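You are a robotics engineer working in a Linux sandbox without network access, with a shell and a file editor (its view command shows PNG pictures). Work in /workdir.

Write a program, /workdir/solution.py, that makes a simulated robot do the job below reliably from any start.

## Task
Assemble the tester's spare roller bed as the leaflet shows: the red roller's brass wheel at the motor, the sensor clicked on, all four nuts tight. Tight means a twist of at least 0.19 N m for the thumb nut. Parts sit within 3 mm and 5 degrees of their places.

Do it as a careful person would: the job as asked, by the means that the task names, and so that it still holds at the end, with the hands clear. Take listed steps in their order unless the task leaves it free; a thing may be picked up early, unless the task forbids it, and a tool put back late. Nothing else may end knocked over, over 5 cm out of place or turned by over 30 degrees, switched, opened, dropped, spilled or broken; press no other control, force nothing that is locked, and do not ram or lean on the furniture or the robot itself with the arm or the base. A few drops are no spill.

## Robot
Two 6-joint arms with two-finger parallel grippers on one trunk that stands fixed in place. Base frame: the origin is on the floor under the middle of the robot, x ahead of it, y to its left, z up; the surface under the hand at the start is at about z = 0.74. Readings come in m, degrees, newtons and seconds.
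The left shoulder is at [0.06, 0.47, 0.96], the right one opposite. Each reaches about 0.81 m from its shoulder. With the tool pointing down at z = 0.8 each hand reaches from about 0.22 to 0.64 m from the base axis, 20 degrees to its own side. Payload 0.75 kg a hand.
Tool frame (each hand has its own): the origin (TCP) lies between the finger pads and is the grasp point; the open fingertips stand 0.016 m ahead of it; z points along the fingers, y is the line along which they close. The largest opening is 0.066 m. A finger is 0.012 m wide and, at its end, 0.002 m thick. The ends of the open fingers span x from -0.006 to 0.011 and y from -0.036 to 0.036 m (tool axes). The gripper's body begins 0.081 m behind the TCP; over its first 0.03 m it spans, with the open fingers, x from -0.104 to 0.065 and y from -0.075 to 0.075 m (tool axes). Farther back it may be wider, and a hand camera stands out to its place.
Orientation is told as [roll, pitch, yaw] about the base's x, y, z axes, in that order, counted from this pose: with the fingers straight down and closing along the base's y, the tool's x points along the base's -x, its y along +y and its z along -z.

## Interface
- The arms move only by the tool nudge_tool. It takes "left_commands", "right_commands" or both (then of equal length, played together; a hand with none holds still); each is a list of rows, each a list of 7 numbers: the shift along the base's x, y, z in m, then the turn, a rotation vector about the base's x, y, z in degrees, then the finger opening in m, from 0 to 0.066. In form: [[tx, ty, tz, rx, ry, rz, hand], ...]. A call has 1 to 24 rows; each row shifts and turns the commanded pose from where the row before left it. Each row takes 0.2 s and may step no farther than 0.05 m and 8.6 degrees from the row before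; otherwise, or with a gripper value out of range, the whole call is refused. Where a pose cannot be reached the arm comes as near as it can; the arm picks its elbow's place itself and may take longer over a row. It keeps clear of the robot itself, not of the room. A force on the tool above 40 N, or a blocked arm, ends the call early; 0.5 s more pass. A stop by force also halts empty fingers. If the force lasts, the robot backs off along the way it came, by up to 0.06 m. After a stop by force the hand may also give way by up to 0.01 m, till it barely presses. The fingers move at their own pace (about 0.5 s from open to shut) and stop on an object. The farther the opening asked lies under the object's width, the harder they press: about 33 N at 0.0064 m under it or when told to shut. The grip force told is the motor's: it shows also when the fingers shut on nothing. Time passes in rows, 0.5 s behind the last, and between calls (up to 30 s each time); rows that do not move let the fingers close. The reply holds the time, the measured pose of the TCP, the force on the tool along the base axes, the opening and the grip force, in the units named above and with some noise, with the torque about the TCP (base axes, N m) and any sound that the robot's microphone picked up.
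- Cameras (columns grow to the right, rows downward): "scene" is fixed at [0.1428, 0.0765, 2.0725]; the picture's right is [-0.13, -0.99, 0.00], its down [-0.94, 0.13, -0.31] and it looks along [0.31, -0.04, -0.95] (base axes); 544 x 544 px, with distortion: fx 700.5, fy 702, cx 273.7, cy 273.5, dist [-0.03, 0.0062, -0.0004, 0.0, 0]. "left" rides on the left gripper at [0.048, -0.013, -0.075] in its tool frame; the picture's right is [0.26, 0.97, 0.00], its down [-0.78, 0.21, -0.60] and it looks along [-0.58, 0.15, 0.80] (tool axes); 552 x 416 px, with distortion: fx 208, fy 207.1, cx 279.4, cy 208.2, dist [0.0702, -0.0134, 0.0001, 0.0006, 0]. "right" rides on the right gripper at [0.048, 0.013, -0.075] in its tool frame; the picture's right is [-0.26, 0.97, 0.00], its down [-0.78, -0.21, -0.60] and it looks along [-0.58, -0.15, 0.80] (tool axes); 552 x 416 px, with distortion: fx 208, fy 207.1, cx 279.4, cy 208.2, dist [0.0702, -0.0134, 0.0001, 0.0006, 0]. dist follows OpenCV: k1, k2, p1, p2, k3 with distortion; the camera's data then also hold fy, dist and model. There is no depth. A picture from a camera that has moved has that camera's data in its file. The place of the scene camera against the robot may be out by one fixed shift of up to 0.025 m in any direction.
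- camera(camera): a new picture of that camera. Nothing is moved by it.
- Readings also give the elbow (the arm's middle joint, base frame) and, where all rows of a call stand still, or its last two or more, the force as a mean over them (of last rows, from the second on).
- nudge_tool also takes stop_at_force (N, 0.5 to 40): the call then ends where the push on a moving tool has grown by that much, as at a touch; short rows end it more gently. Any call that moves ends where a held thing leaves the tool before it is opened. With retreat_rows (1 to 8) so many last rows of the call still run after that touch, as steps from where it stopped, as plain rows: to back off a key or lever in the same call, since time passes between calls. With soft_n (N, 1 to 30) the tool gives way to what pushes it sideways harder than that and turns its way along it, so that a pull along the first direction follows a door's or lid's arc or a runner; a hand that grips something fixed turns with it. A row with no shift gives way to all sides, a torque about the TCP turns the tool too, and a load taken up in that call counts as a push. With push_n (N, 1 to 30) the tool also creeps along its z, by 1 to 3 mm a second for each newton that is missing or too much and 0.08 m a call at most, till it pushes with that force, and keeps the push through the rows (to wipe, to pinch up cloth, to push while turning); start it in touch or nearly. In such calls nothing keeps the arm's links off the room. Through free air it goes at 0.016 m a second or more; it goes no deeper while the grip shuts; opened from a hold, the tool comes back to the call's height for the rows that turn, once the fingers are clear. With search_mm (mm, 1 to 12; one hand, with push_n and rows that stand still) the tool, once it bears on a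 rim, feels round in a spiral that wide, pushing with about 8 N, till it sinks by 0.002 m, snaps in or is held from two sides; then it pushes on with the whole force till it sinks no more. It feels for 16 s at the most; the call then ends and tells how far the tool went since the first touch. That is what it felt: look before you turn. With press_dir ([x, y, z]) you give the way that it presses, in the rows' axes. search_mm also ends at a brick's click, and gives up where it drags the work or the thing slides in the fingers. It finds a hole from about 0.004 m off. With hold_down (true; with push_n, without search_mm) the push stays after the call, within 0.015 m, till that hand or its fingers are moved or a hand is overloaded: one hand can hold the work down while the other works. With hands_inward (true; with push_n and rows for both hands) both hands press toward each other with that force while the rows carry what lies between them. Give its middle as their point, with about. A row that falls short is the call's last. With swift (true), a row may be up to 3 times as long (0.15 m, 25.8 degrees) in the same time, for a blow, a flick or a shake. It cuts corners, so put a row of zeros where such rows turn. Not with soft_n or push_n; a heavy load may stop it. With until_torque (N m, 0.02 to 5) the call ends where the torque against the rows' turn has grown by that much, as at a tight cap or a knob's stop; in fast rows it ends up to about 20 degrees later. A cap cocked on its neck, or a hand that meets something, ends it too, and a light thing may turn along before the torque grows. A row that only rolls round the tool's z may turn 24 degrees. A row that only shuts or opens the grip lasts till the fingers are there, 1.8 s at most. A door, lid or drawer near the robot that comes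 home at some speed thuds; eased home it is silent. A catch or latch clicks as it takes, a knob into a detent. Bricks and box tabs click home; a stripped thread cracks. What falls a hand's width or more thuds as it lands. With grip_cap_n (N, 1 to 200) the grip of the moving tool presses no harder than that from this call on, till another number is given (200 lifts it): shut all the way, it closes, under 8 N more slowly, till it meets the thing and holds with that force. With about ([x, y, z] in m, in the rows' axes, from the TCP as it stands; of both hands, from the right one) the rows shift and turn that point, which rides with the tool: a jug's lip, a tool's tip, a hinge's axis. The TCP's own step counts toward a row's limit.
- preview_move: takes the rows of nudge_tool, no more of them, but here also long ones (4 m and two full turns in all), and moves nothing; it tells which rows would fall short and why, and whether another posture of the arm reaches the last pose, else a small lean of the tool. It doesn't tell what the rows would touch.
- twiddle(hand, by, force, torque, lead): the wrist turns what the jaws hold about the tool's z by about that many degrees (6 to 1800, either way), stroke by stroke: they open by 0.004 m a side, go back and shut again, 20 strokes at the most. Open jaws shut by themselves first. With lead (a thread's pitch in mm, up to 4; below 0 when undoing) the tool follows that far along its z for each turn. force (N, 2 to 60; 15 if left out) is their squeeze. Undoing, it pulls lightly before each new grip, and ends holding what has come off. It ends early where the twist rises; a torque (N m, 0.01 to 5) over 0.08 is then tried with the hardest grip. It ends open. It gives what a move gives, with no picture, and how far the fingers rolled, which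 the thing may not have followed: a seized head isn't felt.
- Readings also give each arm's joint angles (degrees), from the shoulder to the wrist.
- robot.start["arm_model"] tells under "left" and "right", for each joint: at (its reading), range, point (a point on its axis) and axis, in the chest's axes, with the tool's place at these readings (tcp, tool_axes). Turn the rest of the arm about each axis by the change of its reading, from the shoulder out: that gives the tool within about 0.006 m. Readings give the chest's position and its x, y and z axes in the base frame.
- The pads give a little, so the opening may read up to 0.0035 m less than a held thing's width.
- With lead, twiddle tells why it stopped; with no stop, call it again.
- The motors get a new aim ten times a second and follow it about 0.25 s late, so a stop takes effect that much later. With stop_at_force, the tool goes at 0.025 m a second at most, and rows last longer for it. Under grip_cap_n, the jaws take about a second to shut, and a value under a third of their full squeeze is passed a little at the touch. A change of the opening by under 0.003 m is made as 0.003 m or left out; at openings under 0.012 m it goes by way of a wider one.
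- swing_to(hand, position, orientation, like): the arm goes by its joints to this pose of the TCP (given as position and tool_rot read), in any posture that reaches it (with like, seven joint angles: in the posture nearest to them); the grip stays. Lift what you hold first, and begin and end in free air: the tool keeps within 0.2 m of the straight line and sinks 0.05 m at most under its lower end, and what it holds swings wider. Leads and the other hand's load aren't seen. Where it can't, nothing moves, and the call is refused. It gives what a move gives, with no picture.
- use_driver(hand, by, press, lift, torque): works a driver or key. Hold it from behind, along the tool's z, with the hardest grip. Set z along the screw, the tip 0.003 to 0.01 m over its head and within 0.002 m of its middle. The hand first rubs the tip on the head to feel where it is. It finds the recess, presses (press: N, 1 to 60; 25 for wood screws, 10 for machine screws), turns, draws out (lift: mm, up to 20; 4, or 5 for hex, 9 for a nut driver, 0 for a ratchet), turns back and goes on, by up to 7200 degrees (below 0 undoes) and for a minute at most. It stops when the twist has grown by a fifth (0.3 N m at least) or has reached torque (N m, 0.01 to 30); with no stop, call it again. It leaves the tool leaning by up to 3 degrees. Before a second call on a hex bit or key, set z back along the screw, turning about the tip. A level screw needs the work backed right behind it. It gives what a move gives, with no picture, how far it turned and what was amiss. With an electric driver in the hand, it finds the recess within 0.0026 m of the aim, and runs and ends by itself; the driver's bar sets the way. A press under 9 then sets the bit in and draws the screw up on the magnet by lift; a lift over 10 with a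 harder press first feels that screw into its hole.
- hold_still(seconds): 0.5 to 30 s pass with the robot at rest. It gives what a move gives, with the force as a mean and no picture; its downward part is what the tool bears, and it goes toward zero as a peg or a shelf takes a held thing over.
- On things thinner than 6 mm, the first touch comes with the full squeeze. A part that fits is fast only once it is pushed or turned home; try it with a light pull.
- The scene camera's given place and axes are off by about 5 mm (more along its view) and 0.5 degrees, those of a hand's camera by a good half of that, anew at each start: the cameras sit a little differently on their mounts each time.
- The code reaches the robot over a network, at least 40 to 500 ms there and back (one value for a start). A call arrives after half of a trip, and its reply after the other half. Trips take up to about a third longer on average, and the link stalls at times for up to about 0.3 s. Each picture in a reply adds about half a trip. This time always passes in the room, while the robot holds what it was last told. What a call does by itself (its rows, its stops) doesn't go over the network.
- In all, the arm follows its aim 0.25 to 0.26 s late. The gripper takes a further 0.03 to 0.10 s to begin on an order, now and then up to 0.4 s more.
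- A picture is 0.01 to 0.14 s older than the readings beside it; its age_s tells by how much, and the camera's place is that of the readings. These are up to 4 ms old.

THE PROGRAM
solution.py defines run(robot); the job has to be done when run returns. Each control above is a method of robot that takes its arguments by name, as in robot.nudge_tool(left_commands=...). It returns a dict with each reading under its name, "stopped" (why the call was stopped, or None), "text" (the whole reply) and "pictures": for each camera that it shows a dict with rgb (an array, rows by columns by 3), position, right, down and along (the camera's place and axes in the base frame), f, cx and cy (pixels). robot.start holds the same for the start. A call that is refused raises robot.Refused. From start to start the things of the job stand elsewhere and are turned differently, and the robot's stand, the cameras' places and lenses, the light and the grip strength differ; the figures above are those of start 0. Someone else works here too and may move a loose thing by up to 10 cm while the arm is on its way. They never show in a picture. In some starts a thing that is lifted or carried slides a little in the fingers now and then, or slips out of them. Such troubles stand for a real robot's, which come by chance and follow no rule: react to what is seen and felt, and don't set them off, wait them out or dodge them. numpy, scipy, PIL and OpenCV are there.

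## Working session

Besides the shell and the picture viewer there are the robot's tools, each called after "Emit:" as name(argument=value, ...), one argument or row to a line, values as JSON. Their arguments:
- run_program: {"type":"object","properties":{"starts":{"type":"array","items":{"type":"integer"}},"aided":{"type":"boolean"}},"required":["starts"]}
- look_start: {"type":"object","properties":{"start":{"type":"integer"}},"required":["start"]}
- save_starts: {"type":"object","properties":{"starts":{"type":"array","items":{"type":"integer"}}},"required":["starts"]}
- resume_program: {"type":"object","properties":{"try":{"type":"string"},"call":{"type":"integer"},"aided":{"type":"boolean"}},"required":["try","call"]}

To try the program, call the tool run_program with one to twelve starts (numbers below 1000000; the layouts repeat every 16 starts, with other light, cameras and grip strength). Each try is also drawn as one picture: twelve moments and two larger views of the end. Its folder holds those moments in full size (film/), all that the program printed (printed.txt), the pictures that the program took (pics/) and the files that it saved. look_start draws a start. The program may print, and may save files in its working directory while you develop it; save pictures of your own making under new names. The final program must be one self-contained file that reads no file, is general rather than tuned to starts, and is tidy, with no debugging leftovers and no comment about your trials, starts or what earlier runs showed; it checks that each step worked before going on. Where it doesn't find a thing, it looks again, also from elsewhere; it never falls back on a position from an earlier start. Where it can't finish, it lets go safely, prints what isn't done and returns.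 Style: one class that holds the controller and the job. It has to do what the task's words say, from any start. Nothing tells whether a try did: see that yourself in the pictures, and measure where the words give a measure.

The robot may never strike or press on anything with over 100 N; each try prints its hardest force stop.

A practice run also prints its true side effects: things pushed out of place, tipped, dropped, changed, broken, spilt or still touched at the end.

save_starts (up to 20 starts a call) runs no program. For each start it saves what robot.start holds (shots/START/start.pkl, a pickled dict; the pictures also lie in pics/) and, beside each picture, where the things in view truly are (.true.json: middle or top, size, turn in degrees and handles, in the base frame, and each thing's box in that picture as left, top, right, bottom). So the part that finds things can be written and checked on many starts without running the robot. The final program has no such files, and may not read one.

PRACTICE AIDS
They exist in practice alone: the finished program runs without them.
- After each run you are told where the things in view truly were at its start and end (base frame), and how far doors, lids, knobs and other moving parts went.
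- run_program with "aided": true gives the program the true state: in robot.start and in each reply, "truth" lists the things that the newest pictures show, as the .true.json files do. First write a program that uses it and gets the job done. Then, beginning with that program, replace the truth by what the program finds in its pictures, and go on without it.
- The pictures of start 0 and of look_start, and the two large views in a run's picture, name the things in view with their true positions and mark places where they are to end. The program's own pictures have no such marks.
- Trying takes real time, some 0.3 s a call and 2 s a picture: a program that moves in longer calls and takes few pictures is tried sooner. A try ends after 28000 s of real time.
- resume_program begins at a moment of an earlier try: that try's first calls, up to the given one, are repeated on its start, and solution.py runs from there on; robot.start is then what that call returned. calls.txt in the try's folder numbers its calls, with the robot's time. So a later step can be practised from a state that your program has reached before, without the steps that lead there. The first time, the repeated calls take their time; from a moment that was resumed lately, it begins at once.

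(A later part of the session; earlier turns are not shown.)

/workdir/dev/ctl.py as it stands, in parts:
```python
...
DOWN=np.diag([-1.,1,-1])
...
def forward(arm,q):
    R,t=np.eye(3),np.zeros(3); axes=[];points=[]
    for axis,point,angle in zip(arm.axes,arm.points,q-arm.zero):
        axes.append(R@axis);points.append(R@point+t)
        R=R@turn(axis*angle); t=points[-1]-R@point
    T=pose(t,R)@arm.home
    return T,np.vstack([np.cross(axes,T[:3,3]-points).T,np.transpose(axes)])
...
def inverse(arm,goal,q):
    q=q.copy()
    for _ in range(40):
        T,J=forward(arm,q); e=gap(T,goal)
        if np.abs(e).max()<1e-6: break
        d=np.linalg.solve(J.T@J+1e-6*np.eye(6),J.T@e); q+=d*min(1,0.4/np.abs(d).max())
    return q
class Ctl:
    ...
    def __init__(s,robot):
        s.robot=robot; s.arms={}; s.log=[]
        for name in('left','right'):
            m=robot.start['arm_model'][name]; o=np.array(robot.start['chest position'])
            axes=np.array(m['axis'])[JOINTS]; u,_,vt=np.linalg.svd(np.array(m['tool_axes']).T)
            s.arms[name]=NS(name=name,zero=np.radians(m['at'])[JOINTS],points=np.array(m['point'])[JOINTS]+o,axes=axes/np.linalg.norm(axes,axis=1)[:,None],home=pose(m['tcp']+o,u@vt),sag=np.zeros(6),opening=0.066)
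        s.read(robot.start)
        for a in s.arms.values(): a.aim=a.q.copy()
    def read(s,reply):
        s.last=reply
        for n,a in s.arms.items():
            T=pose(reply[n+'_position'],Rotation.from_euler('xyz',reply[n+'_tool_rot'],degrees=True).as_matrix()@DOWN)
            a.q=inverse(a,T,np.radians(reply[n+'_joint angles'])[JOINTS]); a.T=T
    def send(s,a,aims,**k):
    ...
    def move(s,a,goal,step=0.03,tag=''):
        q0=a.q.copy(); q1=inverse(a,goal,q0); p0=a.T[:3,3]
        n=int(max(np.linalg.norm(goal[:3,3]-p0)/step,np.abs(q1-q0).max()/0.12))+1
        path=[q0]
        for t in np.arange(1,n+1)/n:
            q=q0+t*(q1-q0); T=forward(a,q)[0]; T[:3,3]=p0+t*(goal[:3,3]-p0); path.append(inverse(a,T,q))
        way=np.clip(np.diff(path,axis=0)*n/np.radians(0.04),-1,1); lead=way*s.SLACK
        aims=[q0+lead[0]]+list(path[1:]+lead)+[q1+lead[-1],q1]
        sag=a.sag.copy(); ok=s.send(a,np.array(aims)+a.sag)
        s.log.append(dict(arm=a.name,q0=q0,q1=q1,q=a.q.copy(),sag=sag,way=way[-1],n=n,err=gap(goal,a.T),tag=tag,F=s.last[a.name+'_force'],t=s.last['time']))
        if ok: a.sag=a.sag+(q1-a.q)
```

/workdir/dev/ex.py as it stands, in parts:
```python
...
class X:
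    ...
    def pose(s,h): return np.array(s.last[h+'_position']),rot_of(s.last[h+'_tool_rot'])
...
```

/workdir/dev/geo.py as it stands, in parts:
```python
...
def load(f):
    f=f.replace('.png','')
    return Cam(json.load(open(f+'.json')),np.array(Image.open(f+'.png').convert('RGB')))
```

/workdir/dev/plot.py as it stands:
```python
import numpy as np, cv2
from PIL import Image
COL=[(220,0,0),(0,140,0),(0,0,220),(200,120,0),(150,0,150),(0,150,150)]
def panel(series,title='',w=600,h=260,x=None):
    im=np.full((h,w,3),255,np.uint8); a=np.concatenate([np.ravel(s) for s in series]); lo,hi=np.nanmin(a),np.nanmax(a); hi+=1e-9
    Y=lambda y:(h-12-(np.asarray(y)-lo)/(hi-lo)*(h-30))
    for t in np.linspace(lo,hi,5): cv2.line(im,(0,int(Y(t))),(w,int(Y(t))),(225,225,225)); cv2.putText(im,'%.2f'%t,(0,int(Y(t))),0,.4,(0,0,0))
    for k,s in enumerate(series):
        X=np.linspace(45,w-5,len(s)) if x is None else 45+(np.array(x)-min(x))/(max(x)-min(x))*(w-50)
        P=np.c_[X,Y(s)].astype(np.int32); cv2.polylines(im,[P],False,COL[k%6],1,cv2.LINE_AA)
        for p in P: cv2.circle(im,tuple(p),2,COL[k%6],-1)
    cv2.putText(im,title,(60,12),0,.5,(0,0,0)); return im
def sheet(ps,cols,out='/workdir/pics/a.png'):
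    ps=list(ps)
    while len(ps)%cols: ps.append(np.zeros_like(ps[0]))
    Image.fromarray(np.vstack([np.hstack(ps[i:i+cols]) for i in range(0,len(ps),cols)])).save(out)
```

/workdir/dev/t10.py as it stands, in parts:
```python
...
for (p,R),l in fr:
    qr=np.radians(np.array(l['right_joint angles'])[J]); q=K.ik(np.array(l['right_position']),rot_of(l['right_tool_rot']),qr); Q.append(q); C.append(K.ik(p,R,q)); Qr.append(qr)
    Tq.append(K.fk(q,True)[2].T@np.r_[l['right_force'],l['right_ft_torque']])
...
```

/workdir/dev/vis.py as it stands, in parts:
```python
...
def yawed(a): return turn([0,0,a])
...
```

```bash
cd /workdir; cat > dev/t11.py <<'E'
import sys,pickle; sys.path.insert(0,'/workdir/dev')
from ctl import *
np.set_printoptions(precision=2,suppress=True,linewidth=220)
for f in sys.argv[1:]:
    L=pickle.load(open(f+'/log.pkl','rb'))[1:]
    for l in L[10:40]: print(l['tag'],l['n'],'dq',np.degrees(l['q1']-l['q0']),'err',np.degrees(l['q']-l['q1']),'mm',l['err'][:3]*1e3,'sag',np.degrees(l['sag']+l['q1']-l['q']),l['F'])
    for t in sorted({l['tag'] for l in L}):
        E=np.array([l['err'] for l in L if l['tag']==t]); print(t,E.mean(0)[:3]*1e3,E.std(0)[:3]*1e3,np.degrees(np.sqrt((E[:,3:]**2).mean(0))))
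E
python3 dev/t11.py runs/007_start2;python3 dev/t11.py runs/007_start7 | tail -8
```

```text
far0 23 dq [  14.87    2.92   -9.88   -0.09    6.96 -153.68] err [-0.39  1.64 -2.94  1.34  3.14 -0.95] mm [0.18 1.56 0.1 ] sag [ 0.1  -1.41  1.7  -0.89 -2.76  0.54] [-6.4, -5.0, -1.7]
far1 1 dq [ 0.39 -1.64  2.94 -1.34 -3.14  0.95] err [-0.31  0.26  0.23  0.23 -0.45 -0.2 ] mm [ 1.48 -1.44 -3.5 ] sag [ 0.42 -1.67  1.46 -1.11 -2.31  0.73] [8.1, 7.8, -1.6]
far2 1 dq [ 0.31 -0.26 -0.23 -0.23  0.45  0.2 ] err [-0.13 -0.18 -0.09  0.15  0.03 -0.08] mm [ 0.88 -0.04  2.1 ] sag [ 0.54 -1.48  1.55 -1.26 -2.33  0.82] [2.1, 2.0, -1.7]
side0 1 dq [ 0.23  0.01  0.4  -0.15 -0.16  0.19] err [ 0.16  0.05 -0.16 -0.35  0.41  0.24] mm [-0.68 -0.32  0.4 ] sag [ 0.39 -1.53  1.71 -0.91 -2.75  0.58] [-4.4, -4.4, -2.1]
side1 1 dq [-0.16 -0.05  0.16  0.35 -0.41 -0.24] err [ 0.05 -0.01  0.19 -0.01 -0.58 -0.07] mm [ 0.52  1.08 -0.8 ] sag [ 0.34 -1.52  1.53 -0.91 -2.17  0.65] [2.2, 3.2, -2.1]
side0 1 dq [ 0.29 -0.74  1.16  0.01 -0.01  0.4 ] err [-0.07 -0.06  0.17  0.06  0.08 -0.11] mm [-0.43 -1.09 -0.3 ] sag [ 0.41 -1.45  1.35 -0.96 -2.25  0.75] [7.6, 7.4, 0.7]
side1 1 dq [ 0.07  0.06 -0.17 -0.06 -0.08  0.11] err [-0.07 -0.11 -0.21  0.09 -0.13 -0.01] mm [1.37 0.91 2.  ] sag [ 0.48 -1.35  1.56 -1.05 -2.12  0.77] [0.5, 0.8, -1.6]
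down0 3 dq [ 0.07  0.63  0.87 -0.09 -1.06  0.01] err [-0.05 -0.23  0.16  0.11  0.46  0.  ] mm [-1.43 -1.49  1.3 ] sag [ 0.53 -1.11  1.4  -1.16 -2.58  0.76] [-3.7, -4.0, -1.5]
down1 2 dq [ 0.05  0.79  0.46 -0.11 -1.63 -0.  ] err [-0.01  0.16 -0.06  0.1  -0.12 -0.16] mm [ 0.17  0.51 -1.1 ] sag [ 0.54 -1.27  1.46 -1.27 -2.46  0.93] [-2.6, -3.9, -0.2]
down2 2 dq [ 0.01  0.42  0.63 -0.1  -1.03  0.16] err [-0.   -0.27  0.49 -0.31 -0.14 -0.01] mm [-0.43 -1.89  0.  ] sag [ 0.54 -1.    0.97 -0.96 -2.32  0.94] [-3.4, -4.4, -1.8]
far0 7 dq [-20.72  -0.46  -3.84   0.42   4.2   11.85] err [ 0.07 -0.17  0.15 -0.01 -0.2   0.56] mm [-0.09  0.67  0.8 ] sag [ 0.47 -0.83  0.82 -0.95 -2.12  0.37] [-1.1, -1.4, -0.8]
far1 1 dq [-0.07  0.17 -0.15  0.01  0.2  -0.56] err [-0.05  0.12 -0.49  0.18  0.05 -0.22] mm [1.81 0.97 1.4 ] sag [ 0.52 -0.94  1.3  -1.13 -2.17  0.59] [5.1, 1.6, 0.6]
far2 1 dq [ 0.05 -0.12  0.49 -0.18 -0.05  0.22] err [ 0.15  0.07  0.53  0.14 -0.34 -0.01] mm [-2.19  0.97 -3.3 ] sag [ 0.37 -1.01  0.77 -1.28 -1.83  0.6 ] [7.7, 3.6, -1.2]
side0 1 dq [-0.03 -0.12 -0.45 -0.14  0.3   0.12] err [-0.04  0.09 -0.43 -0.18  0.44  0.1 ] mm [ 0.84 -0.65  1.4 ] sag [ 0.41 -1.1   1.2  -1.09 -2.27  0.5 ] [-2.8, -2.3, -1.7]
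side1 1 dq [ 0.04 -0.09  0.43  0.18 -0.44 -0.1 ] err [ 0.03  0.08 -0.07 -0.   -0.01 -0.18] mm [ 0.14  0.35 -0.4 ] sag [ 0.38 -1.18  1.27 -1.09 -2.26  0.68] [-5.3, -1.6, -2.7]
side0 1 dq [-0.15  0.3  -0.61  0.    0.32  0.06] err [ 0.04  0.09 -0.26 -0.1  -0.01  0.25] mm [1.05 0.51 0.5 ] sag [ 0.34 -1.27  1.53 -1.   -2.25  0.43] [9.1, 3.3, 1.3]
side1 1 dq [-0.04 -0.09  0.26  0.1   0.01 -0.25] err [ 0.02  0.01  0.36 -0.09 -0.32  0.13] mm [-0.55 -0.39 -1.9 ] sag [ 0.32 -1.28  1.17 -0.9  -1.93  0.29] [8.3, 4.1, 0.7]
down0 2 dq [-0.02  0.49  0.33  0.09 -0.87 -0.13] err [ 0.02  0.01 -0.27  0.14  0.53 -0.43] mm [-0.75  0.41  1.3 ] sag [ 0.3  -1.29  1.44 -1.05 -2.46  0.73] [-7.2, -2.3, -2.0]
down1 2 dq [-0.02  0.53  0.9  -0.14 -1.7   0.43] err [ 0.01 -0.28  0.57 -0.   -0.51  0.1 ] mm [-0.65 -0.19 -0.3 ] sag [ 0.29 -1.01  0.87 -1.04 -1.95  0.63] [-2.3, -0.3, -1.2]
down2 2 dq [-0.01  0.85  0.01  0.   -0.64 -0.1 ] err [-0.05 -0.24 -0.15  0.09  0.34 -0.09] mm [ 0.05 -0.09  2.9 ] sag [ 0.33 -0.77  1.02 -1.14 -2.29  0.72] [-3.6, -2.0, -1.0]
far0 9 dq [ 27.25 -28.59  42.9   -0.03 -14.15  37.18] err [-0.4  -1.09  0.57  0.09 -0.78 -0.56] mm [ 2.15 -0.97  4.4 ] sag [ 0.73  0.32  0.45 -1.22 -1.51  1.28] [1.8, 1.2, -0.5]
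far1 1 dq [ 0.4   1.09 -0.57 -0.09  0.78  0.56] err [-0.05  0.3   0.04  0.06  0.01 -0.  ] mm [-0.35 -0.67 -2.1 ] sag [ 0.78  0.02  0.41 -1.29 -1.52  1.28] [0.2, 0.0, -0.6]
far2 1 dq [ 0.05 -0.3  -0.04 -0.06 -0.01  0.  ] err [ 0.21 -0.3   0.07 -0.07 -0.35 -0.17] mm [-0.15  1.63  1.6 ] sag [ 0.58  0.32  0.34 -1.22 -1.17  1.44] [2.3, 2.6, 0.8]
side0 1 dq [-0.42  0.5  -0.36  0.07  0.44 -0.04] err [-0.05  0.49 -0.12  0.12  0.12 -0.13] mm [-0.26 -0.26 -2.6 ] sag [ 0.62 -0.17  0.45 -1.34 -1.29  1.57] [2.0, 3.5, 0.0]
side1 1 dq [ 0.05 -0.49  0.12 -0.12 -0.12  0.13] err [-0.09 -0.42  0.29  0.05  0.04  0.27] mm [-0.56 -1.36  1.4 ] sag [ 0.71  0.26  0.16 -1.39 -1.33  1.3 ] [0.0, -0.3, -3.2]
side0 1 dq [ 0.09  0.04  0.26 -0.05 -0.21 -0.27] err [ 0.06  0.32 -0.26 -0.1   0.34 -0.1 ] mm [-0.07  0.09 -0.9 ] sag [ 0.65 -0.07  0.42 -1.29 -1.67  1.4 ] [0.9, 0.5, -1.0]
side1 1 dq [-0.06 -0.32  0.26  0.1  -0.34  0.1 ] err [-0.02 -0.19  0.2   0.15 -0.51 -0.12] mm [0.23 0.79 0.3 ] sag [ 0.66  0.12  0.22 -1.44 -1.16  1.52] [-0.6, -1.6, -1.3]
down0 2 dq [ 0.02  1.05  0.39 -0.15 -0.95  0.12] err [ 0.08  0.11  0.14 -0.1   0.15  0.42] mm [-1.17 -1.11 -1.3 ] sag [ 0.58  0.    0.09 -1.34 -1.32  1.1 ] [-3.2, -4.1, -1.7]
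down1 2 dq [-0.08  0.78  0.42  0.1  -1.6  -0.42] err [ 0.09  0.1  -0.03  0.05 -0.16 -0.16] mm [-0.17  0.89 -0.5 ] sag [ 0.5  -0.1   0.12 -1.4  -1.16  1.26] [0.9, 2.3, -1.6]
down2 2 dq [-0.09  0.83  0.54 -0.05 -1.28  0.16] err [-0.22 -0.35  0.24  0.06  0.24 -0.08] mm [-0.17 -2.21  1.2 ] sag [ 0.72  0.26 -0.13 -1.46 -1.4   1.33] [-0.5, -1.3, -2.1]
down0 [-0.61 -0.52  0.88] [1.27 0.88 1.64] [0.24 0.21 0.26]
down1 [-0.18 -0.04 -0.72] [0.75 0.78 0.79] [0.11 0.12 0.21]
down2 [-0.46 -0.61  1.03] [0.82 0.88 0.87] [0.13 0.09 0.18]
far0 [ 0.2   0.47 -0.38] [0.97 1.84 3.24] [0.51 0.92 0.29]
far1 [ 0.69  0.08 -0.9 ] [1.21 1.26 1.66] [0.16 0.17 0.23]
far2 [-0.65  0.95  0.53] [0.87 1.   1.72] [0.22 0.21 0.31]
side0 [ 0.38 -0.34 -0.16] [0.79 0.72 1.4 ] [0.23 0.15 0.25]
side1 [-0.1   0.1  -0.36] [0.69 0.62 1.2 ] [0.23 0.15 0.23]
down0 [-0.27  0.16  0.5 ] [0.49 0.85 1.57] [0.13 0.15 0.17]
down1 [-0.31 -0.49  0.17] [0.88 0.63 0.94] [0.15 0.1  0.13]
down2 [-0.26 -0.33  0.01] [0.65 0.63 1.55] [0.14 0.13 0.17]
far0 [0.45 0.45 0.19] [1.76 1.84 2.78] [0.58 0.82 0.3 ]
far1 [-0.06  0.41 -1.14] [1.32 1.12 1.41] [0.27 0.22 0.18]
far2 [ 0.06 -0.45  0.07] [1.18 0.85 1.77] [0.32 0.17 0.15]
side0 [-0.55  0.13  0.12] [0.9  0.75 1.53] [0.23 0.17 0.2 ]
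side1 [ 0.45 -0.08 -0.32] [0.84 0.81 1.44] [0.23 0.18 0.19]
```

```bash
cd /workdir; cat > solution.py <<'E'
import sys,pickle; sys.path.insert(0,'/workdir/dev')
from ctl import *
def run(robot):
    c=Ctl(robot); L=[]
    for a in c.arms.values():
        T=a.T.copy(); T[:3,:3]=DOWN; a.aim=inverse(a,T,a.q)
    c.move(c.arms['left'],pose([0.3,0.45,1.0],DOWN))
    a=c.arms['right']
    c.move(a,pose([0.4,-0.12,0.9],DOWN))
    for j in (4,2,1,0):
        for d in [2,0,0,.5,.5,1,.2,.2,1.5,0,-.3,-.3,-.3,-.3,-.3,-.3,-1,-2,0,0,-.5,2,-2,2,-2,1,-1,1,-1]:
            q=a.aim.copy(); q[j]+=np.radians(d); c.send(a,[q]); L.append((j,a.aim.copy(),a.q.copy(),c.last['time'],c.last['right_force']))
    pickle.dump(L,open('log.pkl','wb'))
E
```

```text
(no output)
```

Emit:
run_program(
  starts=[2],
)

```text
start 2: the program ran to its end; ended at 134 s after 118 calls; force stops 0; side effects: none; picture: runs/008_start2/film.png
truly, at the start (base frame, m): roller bed frame middle [0.43, 0.048, 0.77], turned -103.0 degrees; drive roller middle [0.549, 0.302, 0.759], turned -82.0 degrees; idle roller middle [0.528, 0.396, 0.759], turned -82.0 degrees; idle roller middle [0.535, 0.349, 0.759], turned -82.0 degrees; idle roller middle [0.548, 0.254, 0.759], turned -82.0 degrees; clamp bar middle [0.53, -0.235, 0.758], turned -90.0 degrees; clamp bar middle [0.58, -0.235, 0.758], turned -90.0 degrees; speed sensor middle [0.455, -0.335, 0.756], turned -90.0 degrees; thumb nut middle [0.465, -0.133, 0.751], turned 90.0 degrees; thumb nut middle [0.443, -0.185, 0.751], turned 90.0 degrees; thumb nut middle [0.467, -0.268, 0.751], turned 48.0 degrees; thumb nut middle [0.303, -0.337, 0.747], turned -54.0 degrees; clamp tray middle [0.51, -0.235, 0.746], turned -90.0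 degrees; roller tray middle [0.538, 0.324, 0.748], turned -82.0 degrees
truly, at the end (base frame, m): roller bed frame middle [0.43, 0.048, 0.77], turned -103.0 degrees; drive roller middle [0.549, 0.302, 0.759], turned -82.0 degrees; idle roller middle [0.528, 0.396, 0.759], turned -82.0 degrees; idle roller middle [0.535, 0.349, 0.759], turned -82.0 degrees; idle roller middle [0.548, 0.254, 0.759], turned -82.0 degrees; clamp bar middle [0.53, -0.235, 0.758], turned -90.0 degrees; clamp bar middle [0.58, -0.235, 0.758], turned -90.0 degrees; speed sensor middle [0.455, -0.335, 0.756], turned -90.0 degrees; thumb nut middle [0.465, -0.133, 0.751], turned 90.0 degrees; thumb nut middle [0.443, -0.185, 0.751], turned 90.0 degrees; thumb nut middle [0.467, -0.268, 0.751], turned 48.0 degrees; thumb nut middle [0.303, -0.337, 0.747], turned -54.0 degrees; clamp tray middle [0.51, -0.235, 0.746], turned -90.0 degrees; playmat middle [0.486, 0.562, 0.76], its own corners [[0.415, 0.656, 0.745], [0.433, 0.478, 0.746], [0.558, 0.467, 0.778], [0.546, 0.656, 0.745]], 29% lying open; mat tray middle [0.485, 0.565, 0.757], turned -90.0 degrees; roller tray middle [0.538, 0.324, 0.748], turned -82.0 degrees
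```

```bash
cd /workdir; cat > dev/t12.py <<'E'
import sys,pickle; sys.path.insert(0,'/workdir/dev')
from plot import *
np.set_printoptions(precision=2,suppress=True,linewidth=220)
L=pickle.load(open(sys.argv[1]+'/log.pkl','rb')); ps=[]
for j in (4,2,1,0):
    A=np.degrees([l[1] for l in L if l[0]==j]);Q=np.degrees([l[2] for l in L if l[0]==j])
    ps+=[panel([A[:,j]-A[0,j],Q[:,j]-A[0,j]],'j%d'%j,h=330),panel([(A-Q)[:,j]],'cmd-q',h=330),panel(list((A-Q).T),'all',h=330)]
print(np.diff([l[3] for l in L])[:10])
sheet(ps,3)
E
python3 dev/t12.py runs/008_start2
```

```text
[1.  1.1 1.1 1.1 1.1 1.1 1.1 1.1 1.1 1.1]
```

View /workdir/pics/a.png

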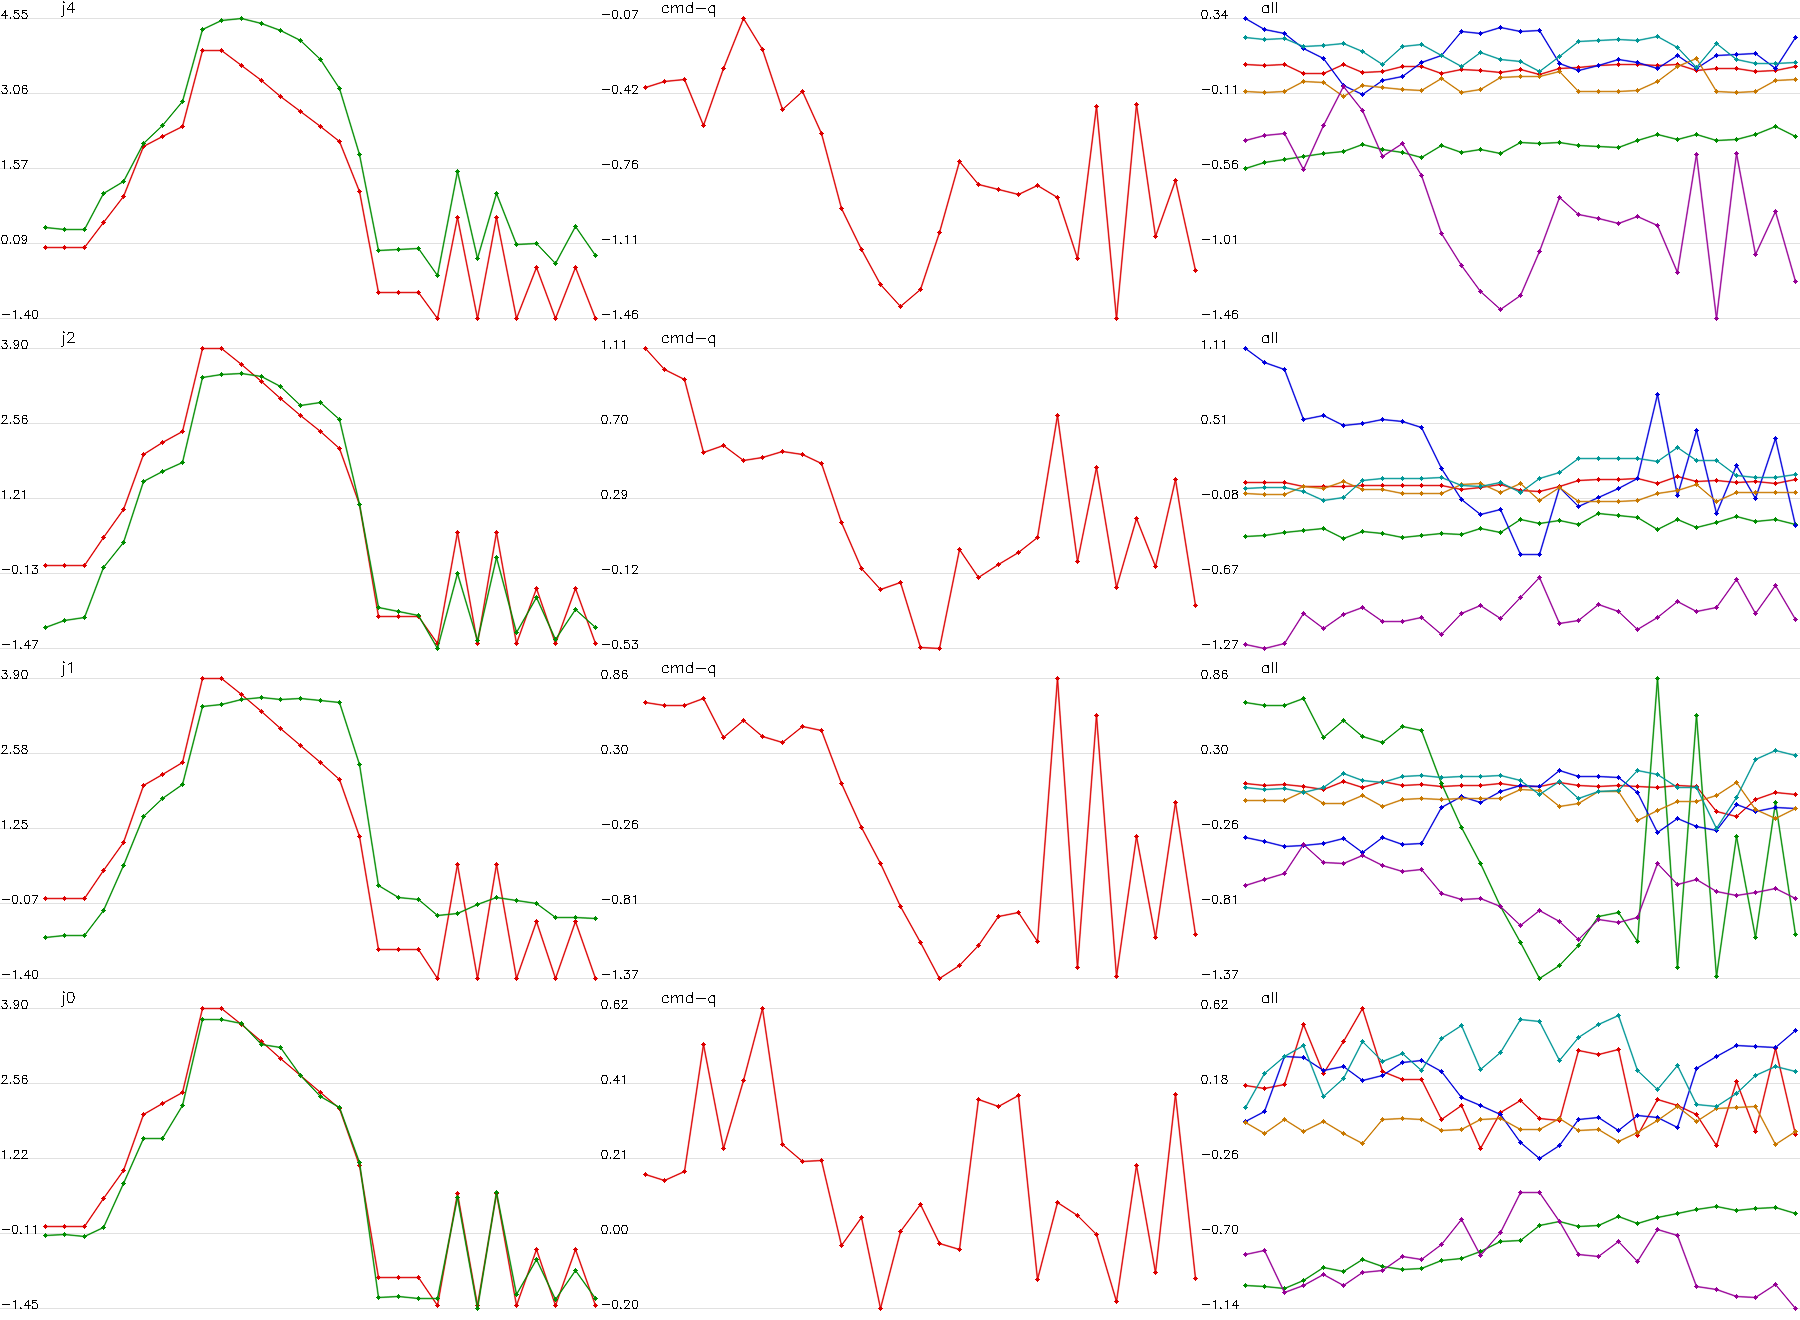

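```bash
cd /workdir; cat > dev/t13.py <<'E'
import sys,pickle; sys.path.insert(0,'/workdir/dev')
from plot import *; from ctl import *
np.set_printoptions(precision=2,suppress=True,linewidth=220)
c=Ctl(NS(start=pickle.load(open('shots/2/start.pkl','rb')))); a=c.arms['right']
L=pickle.load(open(sys.argv[1]+'/log.pkl','rb'))
E=np.degrees([l[1]-l[2] for l in L]); tau=np.array([-forward(a,l[2])[1][:3].T@l[4] for l in L]); F=np.array([l[4] for l in L])
sheet([panel([E[:,j],tau[:,j]/k],'cmd-q, tau/%g j%d'%(k,j),1700,300) for j,k in((0,1),(1,2),(2,4),(4,4))],1)
X=np.c_[E[:,[0,1,2,4]],np.ones(len(E))]
h=np.array([l[2][0] for l in L]); G=np.c_[F[:,0]*np.cos(h)+F[:,1]*np.sin(h),-F[:,0]*np.sin(h)+F[:,1]*np.cos(h),F[:,2]]
B=np.linalg.lstsq(X,G,rcond=None)[0]; print(B,(G-X@B).std(0),G.std(0))
E
python3 dev/t13.py runs/008_start2
```

```text
[[ 7.85 -0.6   1.59]
 [-5.64  0.07  3.48]
 [ 5.81 -0.09  2.33]
 [ 7.22 -0.25  1.25]
 [ 4.05 -0.23  1.46]] [4.15 0.53 0.91] [5.39 0.54 1.75]
```

View /workdir/pics/a.png

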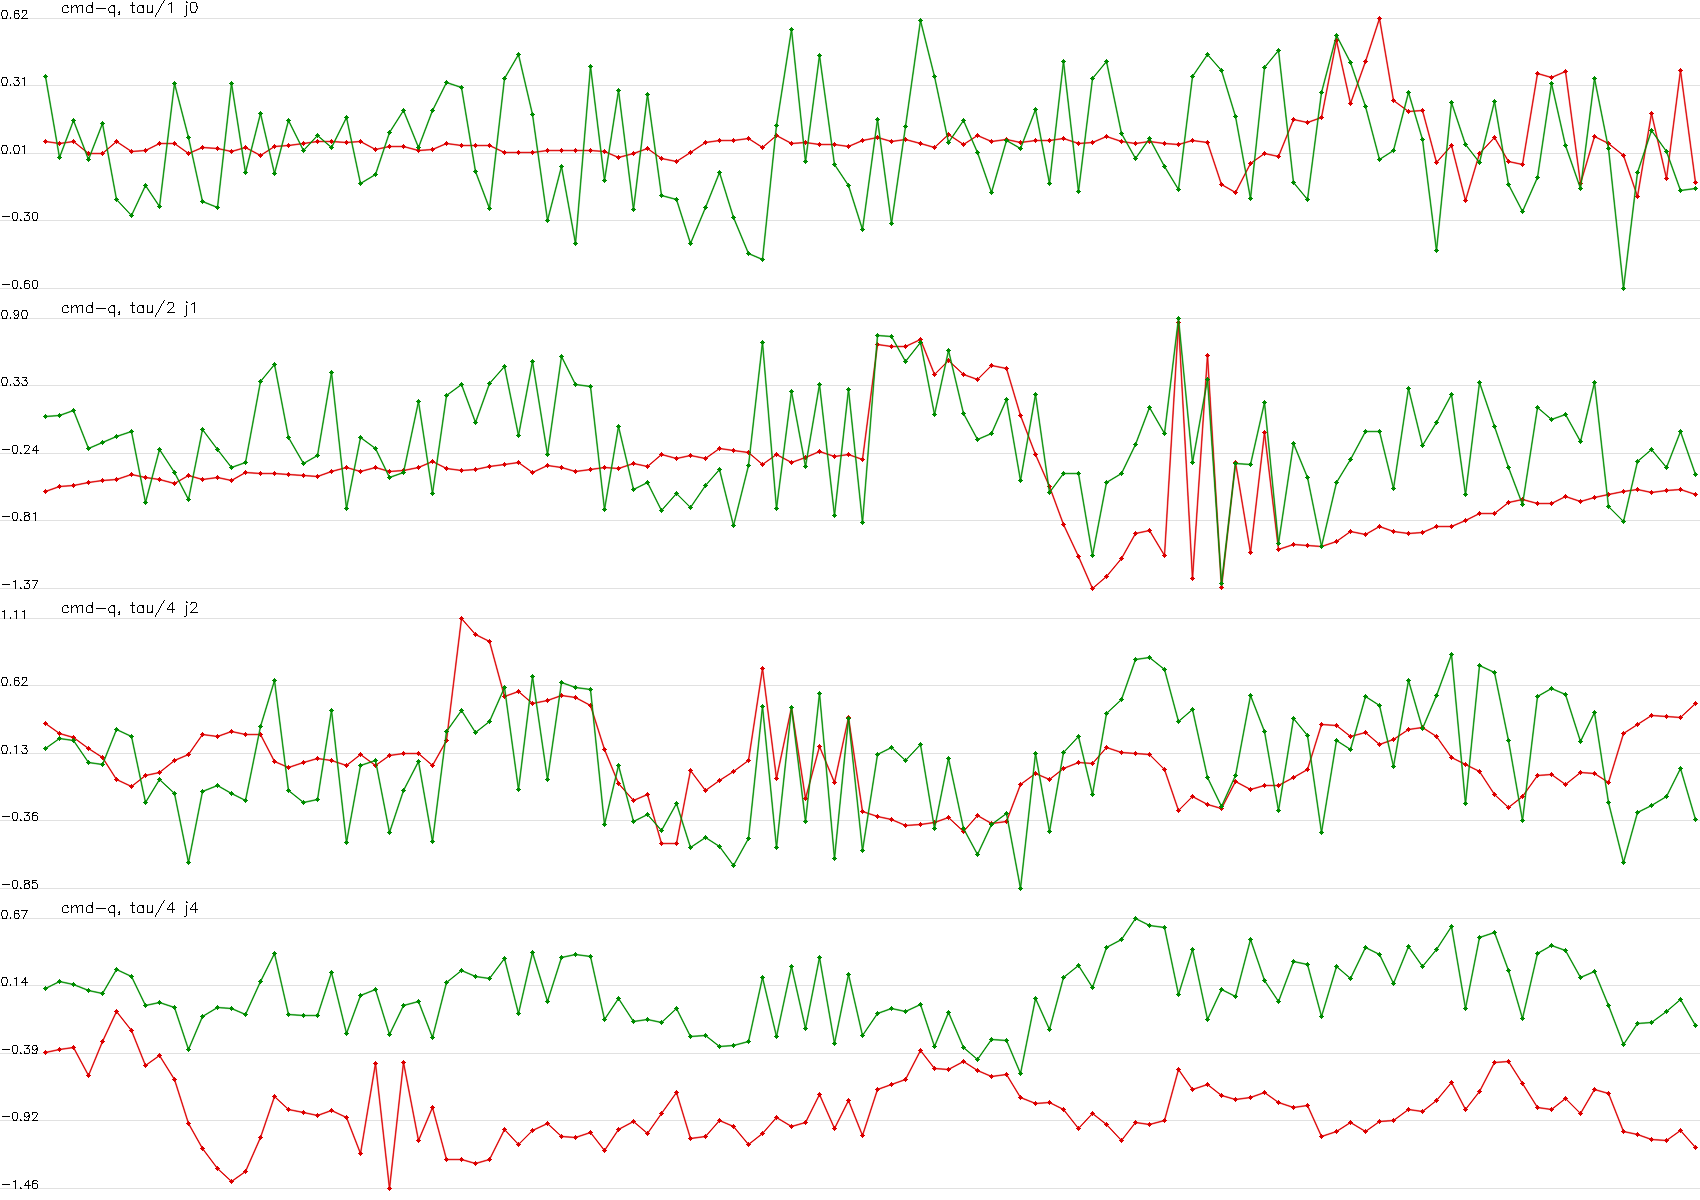

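```bash
cd /workdir; sed -n 88,100p runs/008_start2/calls.txt | cut -c1-300; cat > dev/t14.py <<'E'
import sys,pickle; sys.path.insert(0,'/workdir/dev')
from plot import *; from ctl import *; from kin import rot_of
ps=[]
for st in(2,11):
    c=Ctl(NS(start=pickle.load(open(f'shots/{st}/start.pkl','rb')))); a=c.arms['right']
    fr=pickle.load(open(f'runs/006_start{st}/fr.pkl','rb')); E=[];tau=[]
    for (p,R),l in fr:
        c.read(l); E.append(np.degrees(inverse(a,pose(p,R),a.q)-a.q)); tau.append(-forward(a,a.q)[1][:3].T@l['right_force'])
    E=np.array(E);tau=np.array(tau)
    ps+=[panel([E[:,j],tau[:,j]/k],'cmd-q, tau/%g j%d'%(k,j),1700,250) for j,k in((0,1),(1,2),(2,4))]
sheet(ps,1)
E
python3 dev/t14.py
```

```text
88 101.0 s nudge_tool
89 102.1 s nudge_tool
90 103.2 s nudge_tool
91 104.3 s nudge_tool
92 105.4 s nudge_tool
93 106.5 s nudge_tool
94 107.6 s nudge_tool
95 108.7 s nudge_tool
96 109.8 s nudge_tool
97 110.9 s nudge_tool
98 112.0 s nudge_tool
99 113.1 s nudge_tool
100 114.2 s nudge_tool
```

View /workdir/pics/a.png

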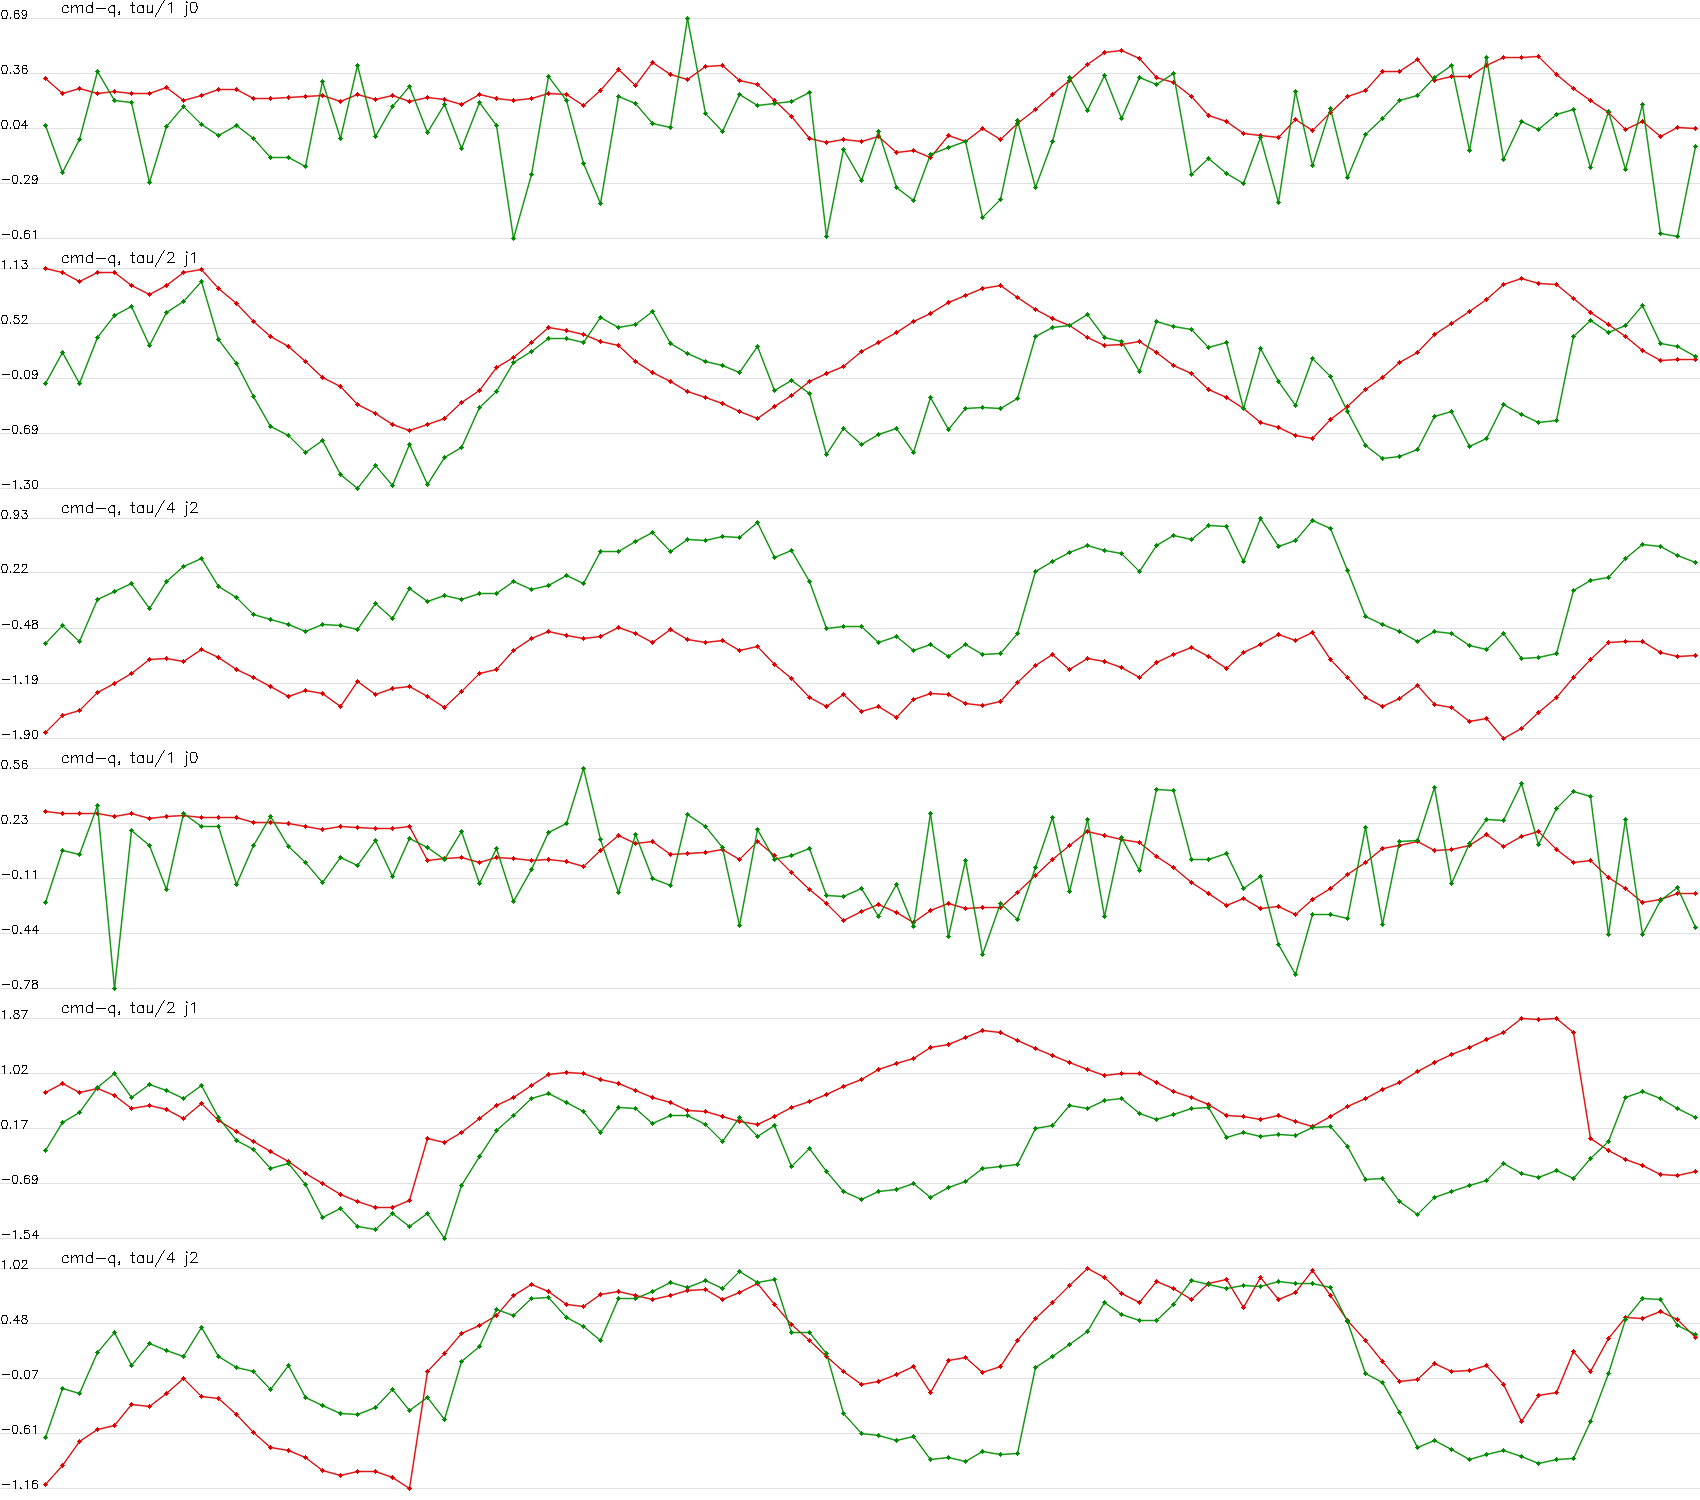

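```bash
cd /workdir; cat > solution.py <<'E'
import sys,pickle; sys.path.insert(0,'/workdir/dev')
from ctl import *
def run(robot):
    c=Ctl(robot); L=[]
    for a in c.arms.values():
        T=a.T.copy(); T[:3,:3]=DOWN; a.aim=inverse(a,T,a.q)
    c.move(c.arms['left'],pose([0.3,0.45,1.0],DOWN))
    a=c.arms['right']
    c.move(a,pose([0.56,-0.47,0.9],DOWN)); robot.hold_still(seconds=10)
    z=[0,0,0,0,0,0,0.066]
    def row(**k):
        r=list(z)
        for n,v in k.items(): r['xyzabc'.index(n)]=v
        return r
    tests={'y0.3':lambda s:[row(y=s*0.00033)],'y1':lambda s:[row(y=s*0.001)],'y3':lambda s:[row(y=s*0.003)],'y10':lambda s:[row(y=s*0.01)],'y10slow':lambda s:[row(y=s*0.001)]*10,
     'c0.1':lambda s:[row(c=s*0.1)],'c2':lambda s:[row(c=s*2)],'y10back':lambda s:[row(y=0.01),row(y=-0.01)],'y10back0':lambda s:[row(y=0.01),row(y=-0.01),z,z],'y10back+':lambda s:[row(y=0.01),row(y=-0.01),row(y=s*0.0002)],'zero':lambda s:[z]}
    for n,f in tests.items():
        F=[];P=[]
        for i in range(10):
            r=robot.nudge_tool(right_commands=f(1-2*(i%2))); F.append(r['right_force'][0]); P.append(r['right_position'][0]*1e3-560)
        print(n,np.round(F,1),np.round(P,1))
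E
```

```text
(no output)
```

Emit:
run_program(
  starts=[2],
)

```text
start 2: the program ran to its end; ended at 170 s after 113 calls; force stops 0; side effects: none; picture: runs/009_start2/film.png
truly, at the start (base frame, m): roller bed frame middle [0.43, 0.048, 0.77], turned -103.0 degrees; drive roller middle [0.549, 0.302, 0.759], turned -82.0 degrees; idle roller middle [0.528, 0.396, 0.759], turned -82.0 degrees; idle roller middle [0.535, 0.349, 0.759], turned -82.0 degrees; idle roller middle [0.548, 0.254, 0.759], turned -82.0 degrees; clamp bar middle [0.53, -0.235, 0.758], turned -90.0 degrees; clamp bar middle [0.58, -0.235, 0.758], turned -90.0 degrees; speed sensor middle [0.455, -0.335, 0.756], turned -90.0 degrees; thumb nut middle [0.465, -0.133, 0.751], turned 90.0 degrees; thumb nut middle [0.443, -0.185, 0.751], turned 90.0 degrees; thumb nut middle [0.467, -0.268, 0.751], turned 48.0 degrees; thumb nut middle [0.303, -0.337, 0.747], turned -54.0 degrees; clamp tray middle [0.51, -0.235, 0.746], turned -90.0 degrees; roller tray middle [0.538, 0.324, 0.748], turned -82.0 degrees
truly, at the end (base frame, m): roller bed frame middle [0.43, 0.048, 0.77], turned -103.0 degrees; drive roller middle [0.549, 0.302, 0.759], turned -82.0 degrees; idle roller middle [0.528, 0.396, 0.759], turned -82.0 degrees; idle roller middle [0.535, 0.349, 0.759], turned -82.0 degrees; idle roller middle [0.548, 0.254, 0.759], turned -82.0 degrees; clamp bar middle [0.53, -0.235, 0.758], turned -90.0 degrees; clamp bar middle [0.58, -0.235, 0.758], turned -90.0 degrees; speed sensor middle [0.455, -0.335, 0.756], turned -90.0 degrees; thumb nut middle [0.465, -0.133, 0.751], turned 90.0 degrees; thumb nut middle [0.443, -0.185, 0.751], turned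 90.0 degrees; thumb nut middle [0.467, -0.268, 0.751], turned 48.0 degrees; thumb nut middle [0.303, -0.337, 0.747], turned -54.0 degrees; clamp tray middle [0.51, -0.235, 0.746], turned -90.0 degrees; playmat middle [0.486, 0.562, 0.76], its own corners [[0.415, 0.656, 0.745], [0.433, 0.478, 0.746], [0.558, 0.467, 0.778], [0.546, 0.656, 0.745]], 29% lying open; mat tray middle [0.485, 0.565, 0.757], turned -90.0 degrees; roller tray middle [0.538, 0.324, 0.748], turned -82.0 degrees
y0.3 [3.8 5.5 4.6 4.9 3.3 5.4 5.3 5.1 4.8 4.6] [-2.2 -2.2 -2.3 -2.3 -2.4 -2.4 -2.5 -2.6 -2.6 -2.7]
y1 [ 5.5  0.8 -0.8 -5.4 -0.4  0.8  0.9 -4.9  0.  -0.3] [-2.8 -2.9 -2.9 -2.8 -2.7 -2.7 -2.7 -2.7 -2.6 -2.6]
y3 [ 8.1 -0.6 -0.2  0.8 -0.3  0.6 -1.8 -0.1 -1.7 -1.4] [-2.6 -2.7 -2.7 -2.7 -2.7 -2.7 -2.7 -2.6 -2.6 -2.6]
y10 [-2.  -7.2  1.9 -5.2 -5.2  1.3 -8.8 -1.1  0.2 -5.3] [-2.8 -3.  -2.8 -2.9 -3.3 -3.  -3.2 -2.7 -2.9 -2.6]
y10slow [-1.2 -2.5  2.5  5.4 -0.9 -3.1 -5.4  8.9 -2.8  2.1] [-2.4 -2.1 -2.1 -2.2 -2.8 -2.6 -2.6 -3.2 -3.2 -2.8]
c0.1 [ 2.4 -3.8 -4.3 -2.1 -3.3 -2.6 -2.1 -4.4 -0.3  1.1] [-2.9 -2.9 -2.8 -2.7 -2.6 -2.6 -2.5 -2.5 -2.4 -2.4]
c2 [-2.3  2.4  1.7 -3.8 -3.  -4.1 -3.2  1.5  0.2  1.9] [-2.9 -2.7 -2.7 -2.7 -2.6 -2.5 -2.4 -2.4 -2.4 -2.6]
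y10back [ 2.6 -2.5 -3.1  5.5  4.9 -0.4  1.1 -3.8 -3.7  1.6] [-2.4 -2.6 -2.4 -2.4 -2.5 -2.4 -2.4 -2.4 -2.3 -2.2]
y10back0 [ 7.   3.4  2.   1.4 -3.2 -9.2 -2.8 -1.3 -6.8  4.5] [-2.7 -3.1 -3.2 -3.1 -3.1 -1.8 -1.8 -2.  -1.8 -2.4]
y10back+ [-0.1  1.6  5.2 -3.3 -2.3 -4.   1.9  1.8 -0.1  5.6] [-2.4 -2.4 -2.4 -2.6 -2.5 -2.3 -2.2 -2.4 -2.5 -2.5]
zero [ 5.7  4.9  4.5  3.9  2.8  3.3  3.2  2.9  0.5 -0.2] [-2.6 -2.7 -2.7 -2.8 -2.9 -2.9 -2.7 -2.7 -2.7 -2.7]
```

```bash
cd /workdir; python3 - <<'E'
s=open('dev/ctl.py').read()
s=s.replace("for a in s.arms.values(): a.aim=a.q.copy()","for a in s.arms.values(): a.aim=inverse(a,pose(a.T[:3,3],DOWN),a.q)\n        s.k=1; s.gain=1; s.relax=True")
s=s.replace("way=np.clip(np.diff(path,axis=0)*n/np.radians(0.04),-1,1); lead=way*s.SLACK","way=np.clip(np.diff(path,axis=0)*n/np.radians(0.12),-1,1); lead=way*s.SLACK*s.k")
s=s.replace("[q1+lead[-1],q1]","([q1+lead[-1],q1] if s.relax else [])")
s=s.replace("a.sag=a.sag+(q1-a.q)","a.sag=a.sag+(q1-a.q)*(s.gain if n<4 else 0.7)")
open('dev/ctl.py','w').write(s)
E
cat > solution.py <<'E'
import sys,pickle; sys.path.insert(0,'/workdir/dev')
from ctl import *
def run(robot):
    c=Ctl(robot); rng=np.random.default_rng(0)
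    c.move(c.arms['left'],pose([0.3,0.45,1.0],DOWN))
    a=c.arms['right']
    for k in range(24):
        c.k,c.gain,c.relax=[(1,0.3,True),(0.75,0.3,True),(0.8,0.3,False)][k%3]; t='ABC'[k%3]
        r=rng.uniform(0.33,0.585); h=np.radians(rng.uniform(15,70)); p=np.array([0.06+r*np.cos(h),-0.47+r*np.sin(h),0.88])
        R=yawed(h+rng.uniform(-1.2,1.2))@DOWN
        for i in range(3): c.move(a,pose(p,R),tag=t+'far%d'%i)
        for i in range(1):
            p=p+[*rng.normal(0,0.002,2),0]
            for j in range(3): c.move(a,pose(p,R),tag=t+'side%d'%j)
        for i in range(3): p=p-[0,0,0.006]; c.move(a,pose(p,R),0.005,tag=t+'down%d'%i)
    pickle.dump(c.log,open('log.pkl','wb'))
E
cat > dev/t11.py <<'E'
import sys,pickle; sys.path.insert(0,'/workdir/dev')
from ctl import *
np.set_printoptions(precision=2,suppress=True,linewidth=220)
L=sum((pickle.load(open(f+'/log.pkl','rb'))[1:] for f in sys.argv[1:]),[])
for t in sorted({l['tag'] for l in L}):
    E=np.array([l['err'] for l in L if l['tag']==t]); print(t,E.mean(0)[:3]*1e3,'lat rms %.2f z %.2f'%(np.sqrt((E[:,:2]**2).sum(1).mean())*1e3,E[:,2].std()*1e3),np.degrees(np.sqrt((E[:,3:]**2).mean(0))))
for f in sys.argv[1:]:
    L=[l for l in pickle.load(open(f+'/log.pkl','rb'))[1:] if l['n']<4]
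    Q=np.array([l['q'] for l in L]); S=np.degrees([l['sag']+l['q1']-l['q'] for l in L]); W=np.array([l['way'] for l in L]); k=np.array([{'A':1,'B':.75,'C':.8}[l['tag'][0]] for l in L])
    for j in range(6):
        ok=np.abs(W[:,j])==1; X=np.c_[W[:,j],np.ones(len(L)),Q[:,1]-Q[:,1].mean(),Q[:,2]-Q[:,2].mean(),np.cos(Q[:,5]),np.sin(Q[:,5])][ok]; y=(S[:,j]+W[:,j]*k*np.degrees(Ctl.SLACK[j]))[ok]
        b=np.linalg.lstsq(X,y,rcond=None)[0]; print(f[-6:],j,b,'res %.2f'%(y-X@b).std())
E
```

```text
(no output)
```

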